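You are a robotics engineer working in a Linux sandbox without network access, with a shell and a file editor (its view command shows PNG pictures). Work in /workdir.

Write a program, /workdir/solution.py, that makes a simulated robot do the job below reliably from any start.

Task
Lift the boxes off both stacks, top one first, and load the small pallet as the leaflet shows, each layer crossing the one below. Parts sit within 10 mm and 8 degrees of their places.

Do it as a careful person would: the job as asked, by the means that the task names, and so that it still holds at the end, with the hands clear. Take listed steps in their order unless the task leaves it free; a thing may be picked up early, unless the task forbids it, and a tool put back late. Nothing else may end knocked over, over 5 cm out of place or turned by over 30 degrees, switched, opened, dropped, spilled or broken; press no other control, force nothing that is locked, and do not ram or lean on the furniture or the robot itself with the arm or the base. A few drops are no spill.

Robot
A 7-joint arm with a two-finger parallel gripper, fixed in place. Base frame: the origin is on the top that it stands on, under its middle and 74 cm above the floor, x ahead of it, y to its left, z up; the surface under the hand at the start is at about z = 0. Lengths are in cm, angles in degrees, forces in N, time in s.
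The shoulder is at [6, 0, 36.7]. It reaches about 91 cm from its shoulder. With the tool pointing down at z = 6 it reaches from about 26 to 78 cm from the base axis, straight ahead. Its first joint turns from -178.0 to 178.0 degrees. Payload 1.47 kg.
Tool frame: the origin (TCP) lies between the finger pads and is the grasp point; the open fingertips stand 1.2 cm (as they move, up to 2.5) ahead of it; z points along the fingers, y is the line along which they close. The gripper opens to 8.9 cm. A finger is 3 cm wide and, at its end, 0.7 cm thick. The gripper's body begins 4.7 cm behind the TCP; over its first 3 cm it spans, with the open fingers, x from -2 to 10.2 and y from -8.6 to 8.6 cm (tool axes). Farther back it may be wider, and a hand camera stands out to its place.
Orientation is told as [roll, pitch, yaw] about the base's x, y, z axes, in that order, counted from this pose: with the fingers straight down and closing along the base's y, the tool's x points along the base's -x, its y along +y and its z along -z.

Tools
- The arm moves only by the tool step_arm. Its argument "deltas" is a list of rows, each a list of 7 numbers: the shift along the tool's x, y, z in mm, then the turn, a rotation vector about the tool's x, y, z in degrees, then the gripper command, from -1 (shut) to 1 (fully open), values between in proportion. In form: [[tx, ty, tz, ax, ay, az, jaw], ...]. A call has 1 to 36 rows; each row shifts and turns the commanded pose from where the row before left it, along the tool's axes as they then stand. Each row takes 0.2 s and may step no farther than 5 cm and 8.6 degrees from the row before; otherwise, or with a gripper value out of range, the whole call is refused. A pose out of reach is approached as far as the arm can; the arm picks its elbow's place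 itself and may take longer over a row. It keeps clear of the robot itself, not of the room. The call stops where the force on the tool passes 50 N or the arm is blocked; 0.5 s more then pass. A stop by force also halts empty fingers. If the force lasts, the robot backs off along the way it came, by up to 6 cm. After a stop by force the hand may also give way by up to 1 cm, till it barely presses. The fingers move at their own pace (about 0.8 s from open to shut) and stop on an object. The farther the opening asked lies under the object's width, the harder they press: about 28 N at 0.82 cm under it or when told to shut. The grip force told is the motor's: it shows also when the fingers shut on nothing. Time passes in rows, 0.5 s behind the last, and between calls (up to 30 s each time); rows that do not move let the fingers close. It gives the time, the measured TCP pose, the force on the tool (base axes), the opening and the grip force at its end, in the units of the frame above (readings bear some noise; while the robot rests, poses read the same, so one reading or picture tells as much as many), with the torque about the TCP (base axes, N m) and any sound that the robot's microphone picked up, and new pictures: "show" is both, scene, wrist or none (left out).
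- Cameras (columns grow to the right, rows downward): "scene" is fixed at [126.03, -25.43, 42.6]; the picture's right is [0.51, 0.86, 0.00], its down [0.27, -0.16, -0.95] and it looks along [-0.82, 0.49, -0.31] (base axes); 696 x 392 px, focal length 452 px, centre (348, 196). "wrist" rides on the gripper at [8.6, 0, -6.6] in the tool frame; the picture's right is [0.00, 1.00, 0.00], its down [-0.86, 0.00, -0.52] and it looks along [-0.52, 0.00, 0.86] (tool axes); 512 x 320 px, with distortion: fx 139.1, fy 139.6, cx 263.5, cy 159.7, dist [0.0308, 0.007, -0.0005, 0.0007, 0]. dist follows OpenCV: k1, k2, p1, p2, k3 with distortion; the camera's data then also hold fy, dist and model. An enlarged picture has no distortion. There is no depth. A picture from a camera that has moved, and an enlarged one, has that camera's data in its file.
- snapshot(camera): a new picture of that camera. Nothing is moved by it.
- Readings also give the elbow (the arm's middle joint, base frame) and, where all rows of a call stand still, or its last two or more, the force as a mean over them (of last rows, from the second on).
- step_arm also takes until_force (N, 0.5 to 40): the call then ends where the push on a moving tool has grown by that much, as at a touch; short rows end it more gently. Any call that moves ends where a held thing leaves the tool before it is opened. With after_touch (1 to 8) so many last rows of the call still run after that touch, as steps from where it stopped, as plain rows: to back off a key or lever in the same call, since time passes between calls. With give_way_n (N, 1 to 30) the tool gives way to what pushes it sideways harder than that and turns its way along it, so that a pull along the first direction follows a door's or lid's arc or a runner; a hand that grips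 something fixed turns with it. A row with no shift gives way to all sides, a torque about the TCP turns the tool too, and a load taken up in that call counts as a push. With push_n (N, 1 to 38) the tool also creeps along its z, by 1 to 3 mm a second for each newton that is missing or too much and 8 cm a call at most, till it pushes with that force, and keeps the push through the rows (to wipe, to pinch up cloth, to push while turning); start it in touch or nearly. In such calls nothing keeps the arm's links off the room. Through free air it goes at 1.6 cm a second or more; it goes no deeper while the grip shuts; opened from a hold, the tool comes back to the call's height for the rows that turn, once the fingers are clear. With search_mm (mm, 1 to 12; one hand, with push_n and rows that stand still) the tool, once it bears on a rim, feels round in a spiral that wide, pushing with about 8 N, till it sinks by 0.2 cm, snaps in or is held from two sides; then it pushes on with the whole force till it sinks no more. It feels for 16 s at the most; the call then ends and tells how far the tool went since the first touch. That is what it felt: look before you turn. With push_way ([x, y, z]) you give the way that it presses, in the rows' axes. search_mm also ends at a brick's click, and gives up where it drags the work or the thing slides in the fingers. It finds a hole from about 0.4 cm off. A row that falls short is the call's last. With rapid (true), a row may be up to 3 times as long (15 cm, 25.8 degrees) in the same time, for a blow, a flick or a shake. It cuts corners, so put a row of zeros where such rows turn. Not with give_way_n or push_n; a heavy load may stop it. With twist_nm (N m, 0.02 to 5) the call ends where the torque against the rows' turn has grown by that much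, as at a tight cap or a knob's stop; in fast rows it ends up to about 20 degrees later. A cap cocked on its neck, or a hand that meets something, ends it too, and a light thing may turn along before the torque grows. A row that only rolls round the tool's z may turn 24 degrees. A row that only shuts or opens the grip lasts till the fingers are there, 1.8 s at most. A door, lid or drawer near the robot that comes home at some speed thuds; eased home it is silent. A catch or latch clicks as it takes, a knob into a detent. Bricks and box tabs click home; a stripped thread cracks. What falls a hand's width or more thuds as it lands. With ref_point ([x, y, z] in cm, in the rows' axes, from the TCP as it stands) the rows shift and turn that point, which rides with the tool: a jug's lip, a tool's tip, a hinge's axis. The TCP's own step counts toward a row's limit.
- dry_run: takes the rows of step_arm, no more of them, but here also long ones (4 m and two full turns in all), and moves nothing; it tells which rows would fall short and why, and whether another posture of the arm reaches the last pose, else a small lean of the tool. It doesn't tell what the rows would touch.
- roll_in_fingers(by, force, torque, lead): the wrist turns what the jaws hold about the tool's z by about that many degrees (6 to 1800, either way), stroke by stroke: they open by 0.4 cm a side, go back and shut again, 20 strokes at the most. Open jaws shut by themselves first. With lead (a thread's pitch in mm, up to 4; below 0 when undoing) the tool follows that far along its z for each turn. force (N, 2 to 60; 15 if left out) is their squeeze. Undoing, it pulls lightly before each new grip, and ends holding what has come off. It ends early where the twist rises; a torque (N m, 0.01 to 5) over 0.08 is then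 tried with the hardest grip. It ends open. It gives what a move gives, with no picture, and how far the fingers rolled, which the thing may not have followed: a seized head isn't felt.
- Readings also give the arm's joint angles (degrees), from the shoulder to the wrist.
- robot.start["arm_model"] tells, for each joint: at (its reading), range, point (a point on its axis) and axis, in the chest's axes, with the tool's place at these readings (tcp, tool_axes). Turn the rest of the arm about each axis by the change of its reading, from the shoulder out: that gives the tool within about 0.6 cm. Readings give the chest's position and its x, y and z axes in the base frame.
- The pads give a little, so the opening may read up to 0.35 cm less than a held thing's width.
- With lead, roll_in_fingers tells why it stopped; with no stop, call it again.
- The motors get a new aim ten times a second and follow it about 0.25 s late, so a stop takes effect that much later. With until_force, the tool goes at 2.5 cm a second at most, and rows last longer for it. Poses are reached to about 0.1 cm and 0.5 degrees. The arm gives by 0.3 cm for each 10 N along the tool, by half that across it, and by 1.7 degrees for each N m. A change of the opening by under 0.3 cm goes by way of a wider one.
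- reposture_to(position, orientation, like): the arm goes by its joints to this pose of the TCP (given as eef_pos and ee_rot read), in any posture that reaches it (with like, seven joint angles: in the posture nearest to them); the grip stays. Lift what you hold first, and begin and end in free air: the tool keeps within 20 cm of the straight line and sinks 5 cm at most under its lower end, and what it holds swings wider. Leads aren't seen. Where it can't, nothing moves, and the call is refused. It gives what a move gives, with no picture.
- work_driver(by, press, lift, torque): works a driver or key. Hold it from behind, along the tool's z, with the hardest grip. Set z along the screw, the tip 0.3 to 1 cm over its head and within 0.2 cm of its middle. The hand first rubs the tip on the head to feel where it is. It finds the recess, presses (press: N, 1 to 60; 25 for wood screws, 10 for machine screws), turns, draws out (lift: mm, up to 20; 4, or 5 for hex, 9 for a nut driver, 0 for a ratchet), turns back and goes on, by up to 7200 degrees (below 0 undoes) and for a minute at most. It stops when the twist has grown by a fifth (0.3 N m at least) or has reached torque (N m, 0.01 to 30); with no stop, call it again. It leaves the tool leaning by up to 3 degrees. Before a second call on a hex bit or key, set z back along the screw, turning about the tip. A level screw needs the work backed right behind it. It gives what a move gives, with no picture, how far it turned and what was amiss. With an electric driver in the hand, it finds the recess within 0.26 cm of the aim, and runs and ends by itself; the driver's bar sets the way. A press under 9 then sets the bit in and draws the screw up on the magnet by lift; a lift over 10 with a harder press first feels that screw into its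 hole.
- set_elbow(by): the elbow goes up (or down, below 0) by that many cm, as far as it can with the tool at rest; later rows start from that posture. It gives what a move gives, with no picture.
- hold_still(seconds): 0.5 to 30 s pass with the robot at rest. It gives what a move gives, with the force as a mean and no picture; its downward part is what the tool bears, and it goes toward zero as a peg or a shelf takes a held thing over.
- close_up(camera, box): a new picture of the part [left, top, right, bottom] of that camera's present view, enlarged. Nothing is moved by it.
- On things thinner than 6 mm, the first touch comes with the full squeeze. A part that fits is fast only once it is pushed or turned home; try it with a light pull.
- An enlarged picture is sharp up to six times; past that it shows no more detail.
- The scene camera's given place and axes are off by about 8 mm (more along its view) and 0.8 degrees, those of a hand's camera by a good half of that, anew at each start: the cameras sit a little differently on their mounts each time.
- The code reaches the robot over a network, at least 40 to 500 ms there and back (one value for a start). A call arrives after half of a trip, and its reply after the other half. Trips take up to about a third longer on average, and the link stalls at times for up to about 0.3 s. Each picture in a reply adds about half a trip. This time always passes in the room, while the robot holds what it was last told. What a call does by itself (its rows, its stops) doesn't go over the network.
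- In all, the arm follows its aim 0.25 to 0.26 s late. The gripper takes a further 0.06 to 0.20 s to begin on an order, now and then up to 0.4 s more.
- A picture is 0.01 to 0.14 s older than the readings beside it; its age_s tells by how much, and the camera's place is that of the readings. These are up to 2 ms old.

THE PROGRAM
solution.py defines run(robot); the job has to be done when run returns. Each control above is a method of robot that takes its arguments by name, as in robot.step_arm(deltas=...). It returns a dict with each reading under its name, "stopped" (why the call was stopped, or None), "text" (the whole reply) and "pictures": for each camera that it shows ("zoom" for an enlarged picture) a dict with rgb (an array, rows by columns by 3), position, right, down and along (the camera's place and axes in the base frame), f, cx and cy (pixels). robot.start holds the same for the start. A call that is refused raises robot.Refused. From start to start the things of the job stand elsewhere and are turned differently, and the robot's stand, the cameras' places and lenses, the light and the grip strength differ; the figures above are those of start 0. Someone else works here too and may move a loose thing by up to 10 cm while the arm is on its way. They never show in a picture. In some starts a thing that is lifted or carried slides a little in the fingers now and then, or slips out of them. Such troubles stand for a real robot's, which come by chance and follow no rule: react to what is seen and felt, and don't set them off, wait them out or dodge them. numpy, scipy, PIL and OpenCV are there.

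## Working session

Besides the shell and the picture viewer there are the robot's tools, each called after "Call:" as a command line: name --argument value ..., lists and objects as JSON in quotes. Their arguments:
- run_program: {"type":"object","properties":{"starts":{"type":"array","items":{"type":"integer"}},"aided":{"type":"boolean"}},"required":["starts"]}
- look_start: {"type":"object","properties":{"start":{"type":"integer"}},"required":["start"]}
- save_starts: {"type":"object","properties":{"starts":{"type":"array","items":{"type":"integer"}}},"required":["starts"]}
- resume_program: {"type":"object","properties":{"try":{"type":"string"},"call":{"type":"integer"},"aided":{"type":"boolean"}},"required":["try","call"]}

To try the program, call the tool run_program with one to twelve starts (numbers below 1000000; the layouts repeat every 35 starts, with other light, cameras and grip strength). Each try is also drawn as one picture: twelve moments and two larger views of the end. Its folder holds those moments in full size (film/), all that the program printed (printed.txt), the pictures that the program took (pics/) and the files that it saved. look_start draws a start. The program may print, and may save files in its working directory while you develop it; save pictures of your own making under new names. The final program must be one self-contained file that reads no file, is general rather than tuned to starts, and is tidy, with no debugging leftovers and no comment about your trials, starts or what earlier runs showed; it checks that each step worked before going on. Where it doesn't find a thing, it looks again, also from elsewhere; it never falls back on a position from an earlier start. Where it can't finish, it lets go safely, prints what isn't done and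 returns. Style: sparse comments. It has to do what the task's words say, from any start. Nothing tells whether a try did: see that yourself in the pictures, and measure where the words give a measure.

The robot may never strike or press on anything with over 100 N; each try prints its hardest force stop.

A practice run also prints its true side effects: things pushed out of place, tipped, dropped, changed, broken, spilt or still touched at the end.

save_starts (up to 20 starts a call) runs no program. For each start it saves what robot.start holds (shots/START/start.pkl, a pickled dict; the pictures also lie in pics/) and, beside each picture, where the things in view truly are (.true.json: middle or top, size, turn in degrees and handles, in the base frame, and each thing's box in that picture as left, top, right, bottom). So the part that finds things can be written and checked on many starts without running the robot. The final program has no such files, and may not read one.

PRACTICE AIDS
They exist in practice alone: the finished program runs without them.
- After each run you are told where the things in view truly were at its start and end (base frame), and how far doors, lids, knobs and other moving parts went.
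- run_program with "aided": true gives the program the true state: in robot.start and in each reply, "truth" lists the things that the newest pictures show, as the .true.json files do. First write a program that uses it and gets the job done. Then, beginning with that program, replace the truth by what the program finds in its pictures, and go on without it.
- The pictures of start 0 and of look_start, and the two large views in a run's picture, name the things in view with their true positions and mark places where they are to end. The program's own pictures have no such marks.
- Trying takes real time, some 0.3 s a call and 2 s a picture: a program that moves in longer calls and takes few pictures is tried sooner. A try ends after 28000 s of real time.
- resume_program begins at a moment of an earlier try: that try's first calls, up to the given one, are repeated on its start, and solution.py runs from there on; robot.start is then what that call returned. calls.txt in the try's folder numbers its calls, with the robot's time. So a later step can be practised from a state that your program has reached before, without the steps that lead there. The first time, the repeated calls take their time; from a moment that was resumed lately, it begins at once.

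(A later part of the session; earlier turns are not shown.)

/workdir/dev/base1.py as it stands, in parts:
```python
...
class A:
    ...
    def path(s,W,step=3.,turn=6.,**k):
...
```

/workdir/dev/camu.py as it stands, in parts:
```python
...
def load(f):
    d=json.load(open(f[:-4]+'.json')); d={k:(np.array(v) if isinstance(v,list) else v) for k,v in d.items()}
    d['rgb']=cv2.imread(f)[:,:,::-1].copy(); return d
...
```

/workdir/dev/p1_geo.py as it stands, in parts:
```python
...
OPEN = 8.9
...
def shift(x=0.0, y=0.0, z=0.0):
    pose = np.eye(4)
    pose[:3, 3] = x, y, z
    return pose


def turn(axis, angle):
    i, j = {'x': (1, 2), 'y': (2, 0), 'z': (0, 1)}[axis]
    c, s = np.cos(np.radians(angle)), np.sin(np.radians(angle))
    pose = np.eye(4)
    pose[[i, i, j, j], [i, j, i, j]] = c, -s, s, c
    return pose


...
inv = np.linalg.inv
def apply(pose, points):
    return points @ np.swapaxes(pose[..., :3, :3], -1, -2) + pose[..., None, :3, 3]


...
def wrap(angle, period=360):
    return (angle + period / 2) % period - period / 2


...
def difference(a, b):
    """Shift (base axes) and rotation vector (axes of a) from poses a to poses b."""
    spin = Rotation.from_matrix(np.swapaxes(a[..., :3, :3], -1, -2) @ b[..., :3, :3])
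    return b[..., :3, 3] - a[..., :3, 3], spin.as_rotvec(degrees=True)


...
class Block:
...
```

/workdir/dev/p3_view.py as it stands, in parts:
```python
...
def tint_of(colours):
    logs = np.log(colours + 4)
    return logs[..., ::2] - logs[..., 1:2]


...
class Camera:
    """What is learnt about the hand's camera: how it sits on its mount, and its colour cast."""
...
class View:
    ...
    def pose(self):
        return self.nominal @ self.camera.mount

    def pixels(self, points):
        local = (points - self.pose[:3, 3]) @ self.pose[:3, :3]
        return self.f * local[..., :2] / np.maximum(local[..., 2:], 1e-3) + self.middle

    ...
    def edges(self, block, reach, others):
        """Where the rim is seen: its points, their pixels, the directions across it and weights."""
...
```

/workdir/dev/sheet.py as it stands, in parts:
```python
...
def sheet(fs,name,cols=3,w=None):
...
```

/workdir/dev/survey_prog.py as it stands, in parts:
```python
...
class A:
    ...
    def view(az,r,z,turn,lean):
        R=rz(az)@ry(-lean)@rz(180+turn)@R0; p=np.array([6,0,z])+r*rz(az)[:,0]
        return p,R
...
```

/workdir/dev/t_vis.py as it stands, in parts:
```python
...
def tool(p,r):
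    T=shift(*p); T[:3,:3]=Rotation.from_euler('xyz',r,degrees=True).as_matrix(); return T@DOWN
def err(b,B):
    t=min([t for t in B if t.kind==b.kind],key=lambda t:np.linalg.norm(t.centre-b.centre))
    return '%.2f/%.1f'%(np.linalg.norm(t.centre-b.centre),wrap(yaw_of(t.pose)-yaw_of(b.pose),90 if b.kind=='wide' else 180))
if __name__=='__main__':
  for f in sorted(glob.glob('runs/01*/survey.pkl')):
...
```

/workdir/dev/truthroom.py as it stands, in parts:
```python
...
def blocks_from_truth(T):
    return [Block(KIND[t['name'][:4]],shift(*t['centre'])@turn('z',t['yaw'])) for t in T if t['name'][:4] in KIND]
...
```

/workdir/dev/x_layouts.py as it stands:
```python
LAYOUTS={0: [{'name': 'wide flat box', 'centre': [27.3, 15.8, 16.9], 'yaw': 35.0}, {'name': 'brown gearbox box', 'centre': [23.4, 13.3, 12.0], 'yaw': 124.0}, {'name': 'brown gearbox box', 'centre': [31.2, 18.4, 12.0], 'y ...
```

View /workdir/tmp/s.png

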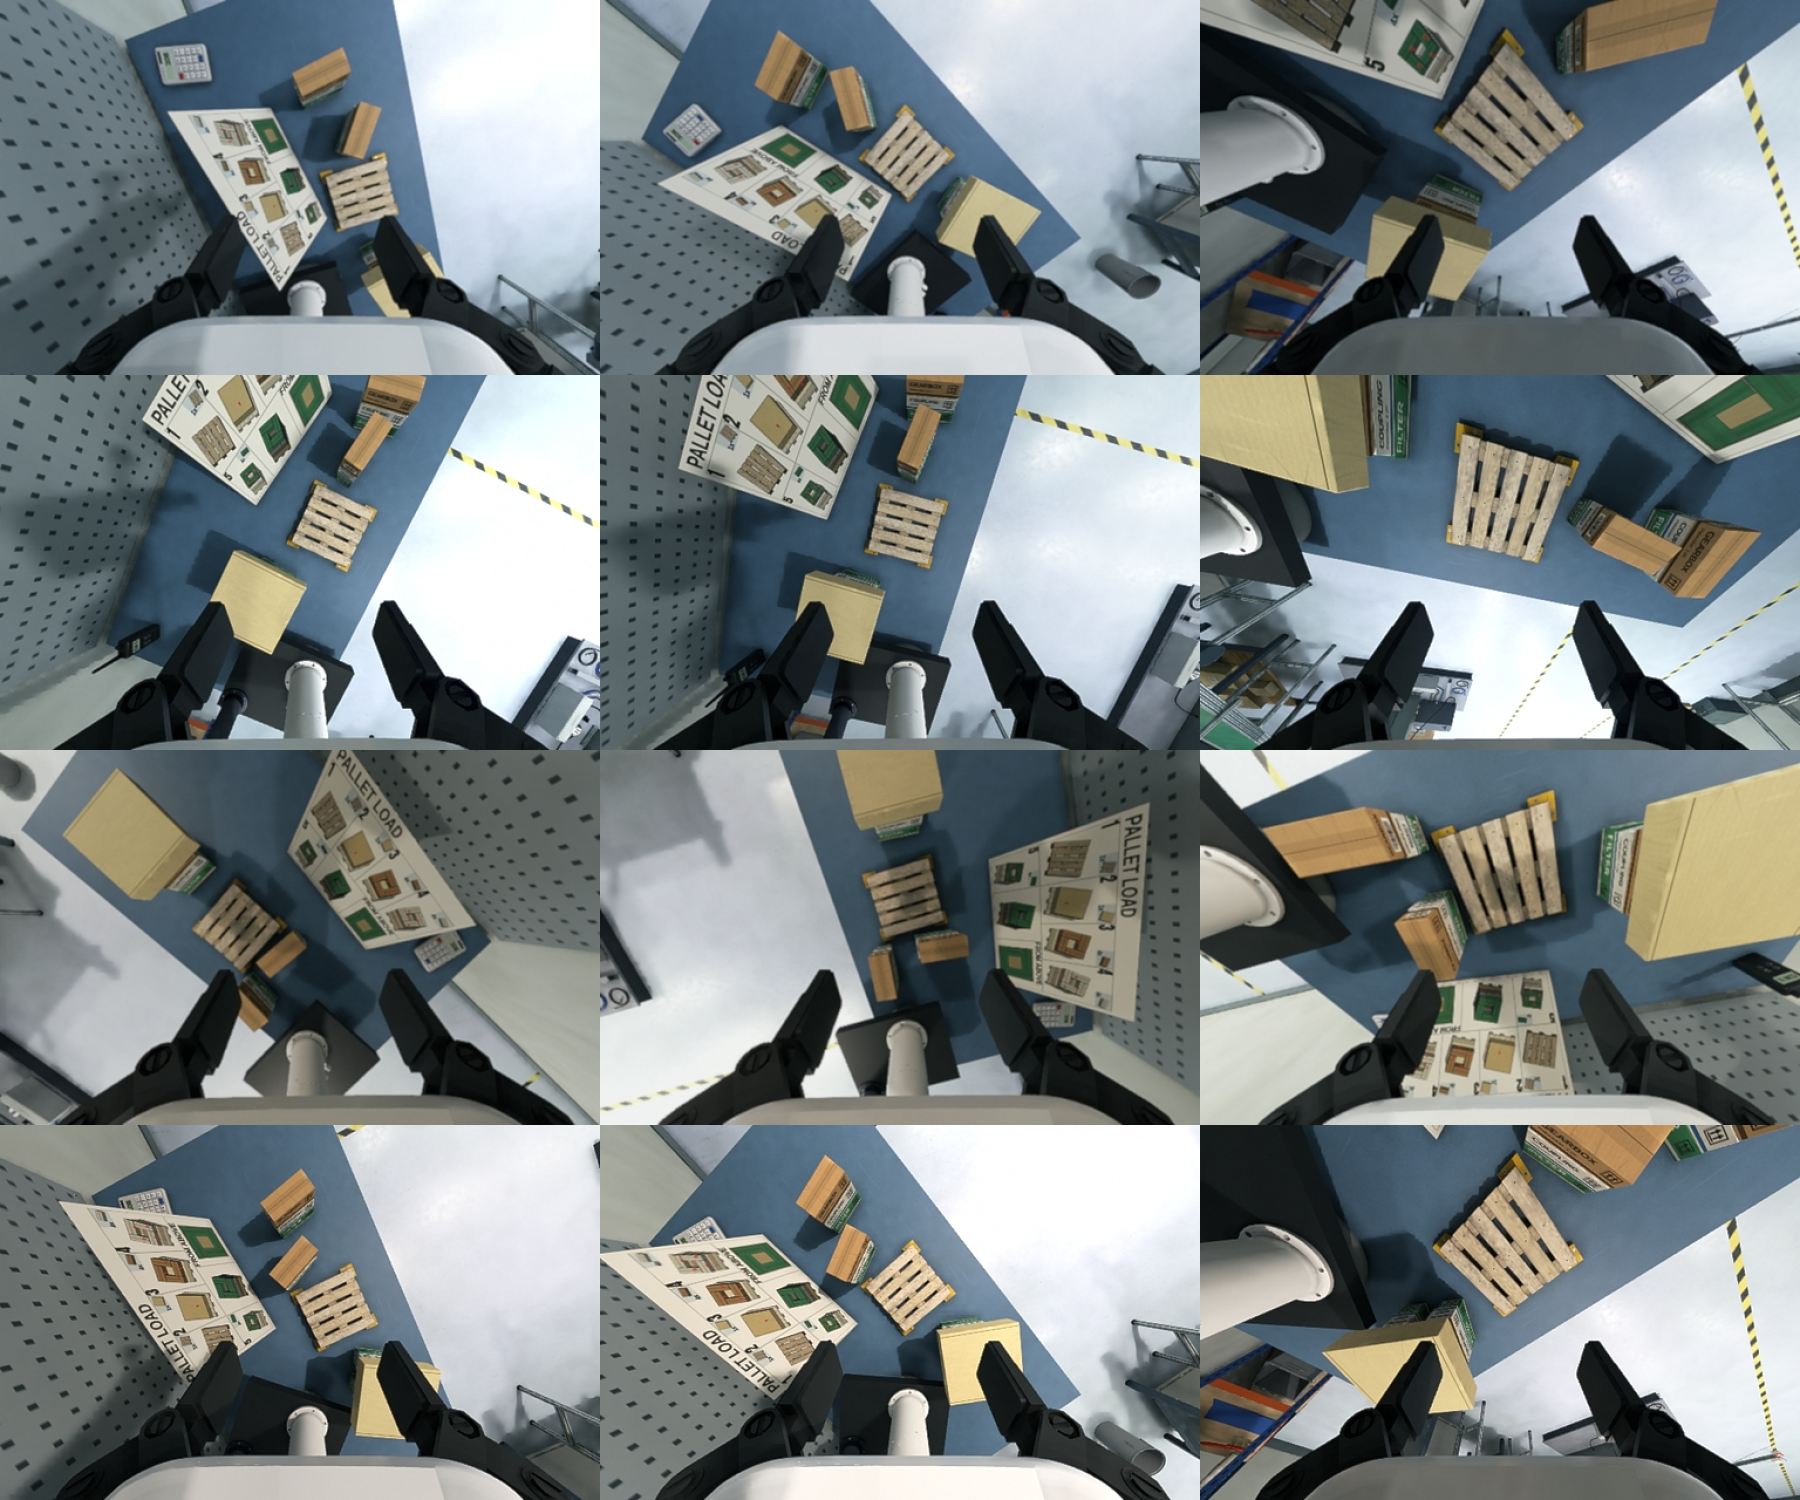

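```bash
cd /workdir; cat > dev/t_cal.py <<'E'
exec(open('/workdir/dev/t_vis.py').read().split("if __name__")[0])
for f in sorted(glob.glob('runs/01*/survey.pkl')):
    V,T=pickle.load(open(f,'rb')); B=blocks_from_truth(T)
    o=f[5:18]
    for tags in (('v2','v3','v5'),('v2z','v3z','v4z','v5z'),('v1','v2','v3','v5','v2z','v3z','v4z','v5z')):
        cam=Camera(); W={t:View(p,cam,tool(a,b),OPEN) for t,p,a,b in V}
        t=tint_of(W['v1'].image).reshape(-1,2); d=t[:,1]-t[:,0]; cam.cast=np.median(t[(d>0.28)&(W['v1'].image[...,2].ravel()>50)],0)-TINTS['table'][:2]
        if not all(t in W for t in tags): continue
        things=[Block(b.kind,b.pose.copy()) for b in B]
        w=[b for b in things if b.kind=='wide'][0]
        fitted=[b for b in things if b.kind in('pallet','wide') or (b.kind=='brown' and np.linalg.norm(b.centre-w.centre)>10)]
        t0=time.time()
        fit(fitted,[W[t] for t in tags],things,calibrate=True,reaches=(1.0,0.7,0.45,0.3))
        m=difference(np.eye(4),cam.mount)
        o+='\n    %s %s %s %.1fs'%(m[0],m[1],' '.join(b.kind[0]+err(b,B) for b in fitted),time.time()-t0)
    print(o)
E
python3 dev/t_cal.py; python3 - <<'E'
exec(open('/workdir/dev/p1_geo.py').read()); exec(open('/workdir/dev/x_layouts.py').read())
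import pickle,glob
names=set()
for k,L in LAYOUTS.items():
    names|={t['name'] for t in L}
    P=[t for t in L if t['name'].startswith('small')][0]; F=shift(*P['centre'][:2])@turn('z',P['yaw'])
    o=[(t['name'][:8],apply(inv(F),np.array([t['centre']]))[0].round(0).tolist(),round(wrap(t['yaw']-P['yaw']))) for t in L if t['name'][:4] not in('brow','whit','gree','smal')]
    print(k,o,'base',apply(inv(F),np.array([[6,0,0]]))[0][:2].round(0),round(wrap(-P['yaw'])))
print(names)
for f in sorted(glob.glob('runs/01*/survey.pkl'))[:2]:
    print([t for t in pickle.load(open(f,'rb'))[1] if t['name'][:4] not in('brow','whit','gree','wide')])
E
```

```text
010_start3/su
    [-0.24  0.42 -0.4 ] [-0.25  0.34  0.01] w1.06/0.2 b0.09/-0.2 b0.24/0.4 p0.11/0.3 0.3s
    [-0.19  0.5  -0.44] [-0.1   0.32 -0.36] w1.15/0.2 b0.05/-0.2 b0.11/-0.0 p0.11/-0.0 0.4s
    [-0.21  0.5  -0.43] [-0.1   0.35 -0.32] w1.11/0.3 b0.06/-0.3 b0.11/-0.0 p0.11/-0.0 0.8s
011_start134/
    [0.35 0.1  0.52] [0.18 0.11 0.3 ] w0.13/0.3 b0.15/0.5 b0.24/-0.2 p0.17/0.1 0.5s
    [0.25 0.12 0.43] [0.2  0.19 0.4 ] w0.11/0.5 b0.18/0.4 b0.00/0.0 p0.17/0.1 0.4s
    [0.27 0.11 0.46] [0.2  0.23 0.21] w0.20/0.4 b0.11/0.3 b0.19/-0.4 p0.18/-0.0 0.8s
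011_start2/su
    [-0.25  0.31  0.42] [-0.49  0.69 -0.34] w1.02/-0.1 b0.18/-0.8 b0.43/-1.0 p0.12/-0.6 0.6s
    [-0.34  0.36  0.41] [-0.38  0.65  0.02] w0.86/0.3 b0.22/-0.6 b0.35/-0.2 p0.13/-0.2 0.5s
    [-0.29  0.33  0.41] [-0.43  0.57  0.07] w0.17/0.2 b0.22/-0.5 b0.32/-0.5 p0.13/-0.1 1.0s
011_start45/s
    [-0.19  0.57  0.1 ] [-0.   -0.09  0.35] w1.09/0.2 b0.30/-0.2 b0.34/0.6 p0.17/0.3 0.5s
    [-0.17  0.56  0.06] [ 0.02 -0.15  0.21] w1.01/0.2 b0.25/-0.4 b0.32/0.4 p0.16/0.2 0.5s
    [-0.18  0.57  0.08] [ 0.03 -0.1   0.11] w0.98/-0.1 b0.23/-0.5 b0.28/0.2 p0.16/0.1 0.8s
011_start48/s
    [0.34 0.92 0.5 ] [ 0.49 -1.83  2.74] w1.42/3.4 b1.66/2.6 b2.46/2.9 p0.29/3.0 0.4s
    [0.02 2.15 0.99] [ 1.95 -1.28  3.01] w1.80/3.4 b1.56/3.9 b0.00/0.0 p0.18/2.9 0.5s
    [0.49 2.04 0.97] [ 1.77 -1.1   0.46] w0.79/0.3 b0.84/0.8 b0.49/0.1 p0.18/0.6 1.4s
011_start49/s
    [ 0.25  0.24 -0.43] [-0.24  0.34 -0.33] w0.82/-0.7 b0.20/-0.8 b0.25/-0.3 p0.20/-0.2 0.4s
    [ 0.1   0.34 -0.5 ] [-0.11  0.35  0.2 ] w0.97/0.1 b0.31/-0.7 b0.28/0.1 p0.19/0.2 0.4s
    [ 0.23  0.3  -0.46] [-0.15  0.32 -0.27] w0.84/-0.6 b0.22/-1.0 b0.26/-0.2 p0.20/-0.2 0.8s
011_start52/s
    [0.33 0.03 0.49] [ 0.18  0.43 -0.3 ] w0.90/-0.2 b0.25/-0.9 b0.24/-0.6 p0.03/-0.3 0.4s
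    [0.31 0.11 0.5 ] [ 0.32  0.4  -0.28] w0.89/0.4 b0.19/-0.2 b0.30/-0.7 p0.04/-0.3 0.5s
    [0.27 0.08 0.49] [0.26 0.38 0.03] w0.95/0.3 b0.16/-0.8 b0.22/-0.4 p0.04/-0.0 0.9s
011_start61/s
    [-0.03  0.14  0.56] [0.04 0.03 0.06] w0.05/0.0 b0.15/-0.4 b0.16/-0.8 p0.09/-0.2 0.3s
    [-0.09  0.18  0.49] [0.1  0.01 0.24] w0.24/0.6 b0.18/-0.2 b0.11/-0.4 p0.10/-0.0 0.4s
    [-0.07  0.15  0.5 ] [0.06 0.05 0.08] w0.10/0.0 b0.18/-0.5 b0.16/-0.6 p0.09/-0.2 0.8s
011_start63/s
    [-0.43  0.39 -0.98] [-0.35 -0.43 -0.04] w1.14/0.1 b0.09/-0.4 b0.04/-0.6 p0.05/0.0 0.4s
    [-0.51  0.51 -1.  ] [-0.15 -0.34 -0.11] w1.12/0.1 b0.08/-0.5 b0.90/-0.9 p0.05/-0.1 0.5s
    [-0.47  0.45 -0.99] [-0.24 -0.39 -0.13] w1.12/-0.0 b0.06/-0.5 b0.03/-0.9 p0.05/-0.1 0.9s
011_start68/s
    [ 0.09 -0.07 -0.2 ] [ 0.3  -0.02  0.04] w0.93/-0.5 b0.04/0.1 b0.14/-0.1 p0.13/-0.4 0.4s
    [-0.04 -0.04 -0.25] [0.36 0.11 0.03] w0.94/-6.3 b0.08/-0.2 b0.09/-0.7 p0.13/-0.4 0.4s
    [ 0.05 -0.06 -0.22] [ 0.35 -0.11  0.33] w0.21/-0.2 b0.15/0.2 b0.07/0.3 p0.12/-0.1 0.9s
0 [('wide fla', [-25.0, 4.0, 17.0], 35), ('pallet l', [18.0, 37.0, 13.0], -10)] base [-46. -12.] 0
1 [('wide fla', [-25.0, -10.0, 17.0], -3), ('pallet l', [21.0, 31.0, 13.0], 4)] base [-26.  28.] 0
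2 [('wide fla', [-27.0, 4.0, 17.0], -2), ('pallet l', [17.0, 36.0, 13.0], -7)] base [ 42. -12.] -180
3 [('wide fla', [-26.0, -3.0, 17.0], 17), ('pallet l', [14.0, 26.0, 13.0], 9)] base [-26.  28.] 0
4 [('wide fla', [-29.0, -8.0, 17.0], 22)] base [-28.  24.] -45
5 [('wide fla', [-27.0, -3.0, 17.0], 22)] base [-28.  24.] -45
6 [('wide fla', [-24.0, 5.0, 17.0], -26)] base [-51.  -7.] 0
7 [('wide fla', [-22.0, -10.0, 17.0], -6)] base [-23.  14.] -45
8 [('wide fla', [-26.0, -3.0, 17.0], 14), ('pallet l', [10.0, 38.0, 13.0], 7)] base [-33.  19.] -45
9 [('wide fla', [-21.0, -9.0, 17.0], -3), ('pallet l', [31.0, 34.0, 13.0], -2)] base [-23.  29.] -45
10 [('wide fla', [-26.0, -2.0, 17.0], -31), ('pallet l', [23.0, 32.0, 13.0], 5)] base [-28.  24.] -45
11 [('wide fla', [-23.0, 8.0, 17.0], -18)] base [-43.  -3.] 45
12 [('wide fla', [-29.0, -1.0, 17.0], -27)] base [-23.  24.] -45
13 [('wide fla', [-26.0, -7.0, 17.0], 2), ('pallet l', [10.0, 26.0, 13.0], -3)] base [-38.  14.] -45
14 [('wide fla', [-27.0, -1.0, 17.0], -35)] base [-28.  24.] -45
15 [('wide fla', [-25.0, 0.0, 17.0], -6), ('pallet l', [19.0, 29.0, 13.0], -1)] base [-27.  22.] -90
16 [('wide fla', [-21.0, -8.0, 17.0], 11), ('pallet l', [17.0, 37.0, 13.0], -18)] base [-37.  17.] -90
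17 [('wide fla', [-23.0, 6.0, 17.0], -27)] base [-46. -12.] 0
18 [('wide fla', [-21.0, -5.0, 17.0], 12), ('pallet l', [16.0, 30.0, 13.0], -19)] base [-26.  28.] 0
19 [('wide fla', [-26.0, 2.0, 17.0], -32)] base [-46. -12.] 0
20 [('wide fla', [-27.0, -3.0, 17.0], -9), ('pallet l', [23.0, 28.0, 13.0], 1)] base [-32.  22.] -90
21 [('wide fla', [-27.0, -6.0, 17.0], -20)] base [-26.  28.] 0
22 [('wide fla', [-25.0, 8.0, 17.0], -35)] base [-46. -12.] 0
23 [('wide fla', [-24.0, 3.0, 17.0], 14), ('pallet l', [19.0, 33.0, 13.0], 20)] base [-46. -12.] 0
24 [('wide fla', [-22.0, -12.0, 17.0], -15)] base [-21.  28.] 0
25 [('wide fla', [-25.0, -15.0, 17.0], 11), ('pallet l', [12.0, 32.0, 13.0], -5)] base [-42.  12.] -90
26 [('wide fla', [-29.0, 0.0, 17.0], 22), ('pallet l', [19.0, 28.0, 13.0], 17)] base [-28.  24.] -45
27 [('wide fla', [-22.0, 7.0, 17.0], 18), ('pallet l', [16.0, 34.0, 13.0], -7)] base [-43.  -3.] 45
28 [('wide fla', [-27.0, 5.0, 17.0], -11)] base [-51.  13.] 0
29 [('wide fla', [-27.0, 11.0, 17.0], -2), ('pallet l', [18.0, 31.0, 13.0], -11)] base [-46. -12.] 0
30 [('wide fla', [-26.0, -10.0, 17.0], 20)] base [-32.  22.] -90
31 [('wide fla', [-26.0, -3.0, 17.0], -1)] base [-32.  22.] -90
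32 [('wide fla', [-22.0, 5.0, 17.0], 13)] base [-46.  -2.] 0
33 [('wide fla', [-27.0, 8.0, 17.0], -32)] base [-48.  -8.] 45
34 [('wide fla', [-23.0, 10.0, 17.0], 20)] base [-46. -12.] 0
{'brown gearbox box', 'pallet load leaflet', 'green filter box', 'wide flat box', 'white coupling box', 'small pallet'}
[{'name': 'pallet load leaflet', 'centre': [45.9, -1.6, 13.3], 'size': [42.0, 19.3, 26.5], 'yaw': 9.0, 'tilt': 0, 'foot_top_z': [0.0, 26.5]}, {'name': 'small pallet', 'centre': [32.0, -28.0, 1.6], 'size': [20.0, 20.0, 3.1], 'yaw': 0.0, 'tilt': 0, 'foot_top_z': [0.0, 3.1]}]
[{'name': 'small pallet', 'centre': [52.0, 12.0, 1.6], 'size': [20.0, 20.0, 3.1], 'yaw': 0.0, 'tilt': 0, 'foot_top_z': [0.0, 3.1]}, {'name': 'pallet load leaflet', 'centre': [70.4, 43.2, 13.3], 'size': [42.0, 19.3, 26.5], 'yaw': -11.0, 'tilt': 0, 'foot_top_z': [0.0, 26.5]}]
```

```bash
cd /workdir; cat > tmp/dr.py <<'E'
exec(open('/workdir/dev/t_vis.py').read().split("if __name__")[0])
sys.path.insert(0,'dev'); from sheet import sheet
def draw(view,blocks,things,S=2,reach=0.3,truth=()):
    im=cv2.resize(view.image[...,::-1].astype(np.uint8),None,fx=S,fy=S,interpolation=cv2.INTER_CUBIC)
    for b in truth:
        for p in view.pixels(apply(b.pose,rim(b)[0])): cv2.circle(im,tuple(np.clip((p+.5)*S,-99,9999).astype(int)),1,(0,255,0),-1)
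    for b in blocks:
        for p in view.pixels(apply(b.pose,rim(b)[0])): cv2.circle(im,tuple(np.clip((p+.5)*S,-99,9999).astype(int)),1,(0,0,255),-1)
        for p in view.edges(b,reach,[t for t in things if t is not b])[1]: cv2.circle(im,tuple(((p+.5)*S).astype(int)),1,(255,0,0),-1)
    return im
if __name__=='__main__':
  ims=[]
  for f in ('runs/011_start45/survey.pkl','runs/011_start52/survey.pkl','runs/011_start48/survey.pkl'):
    V,T=pickle.load(open(f,'rb')); B=blocks_from_truth(T)
    cam=Camera(); W={t:View(p,cam,tool(a,b),OPEN) for t,p,a,b in V}
    t=tint_of(W['v1'].image).reshape(-1,2); d=t[:,1]-t[:,0]; cam.cast=np.median(t[(d>0.28)&(W['v1'].image[...,2].ravel()>50)],0)-TINTS['table'][:2]
    things=[Block(b.kind,b.pose.copy()) for b in B]
    w=[b for b in things if b.kind=='wide'][0]
    fitted=[b for b in things if b.kind in('pallet','wide') or (b.kind=='brown' and np.linalg.norm(b.centre-w.centre)>10)]
    tr=[Block(b.kind,b.pose.copy()) for b in fitted]
    fit(fitted,[W[t] for t in ('v2','v3','v5')],things,calibrate=True,reaches=(1.0,0.7,0.45,0.3))
    print([(b.kind,(b.centre-t.centre).round(2)) for b,t in zip(fitted,tr)])
    ims+=[draw(W[t],fitted,things,truth=tr) for t in ('v2','v3')]
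  sheet(ims,'tmp/s.png',2)
E
python3 tmp/dr.py
```

```text
[('wide', array([-1.07, -0.16,  0.  ])), ('brown', array([0.3 , 0.03, 0.  ])), ('brown', array([ 0.34, -0.04,  0.  ])), ('pallet', array([0.13, 0.1 , 0.  ]))]
[('wide', array([-0.86,  0.27,  0.  ])), ('brown', array([0.2 , 0.14, 0.  ])), ('brown', array([0.11, 0.22, 0.  ])), ('pallet', array([ 0.03, -0.01,  0.  ]))]
[('wide', array([-1.34,  0.46,  0.  ])), ('brown', array([ 0.79, -1.46,  0.  ])), ('brown', array([ 1.41, -2.02,  0.  ])), ('pallet', array([-0.23,  0.17,  0.  ]))]
```

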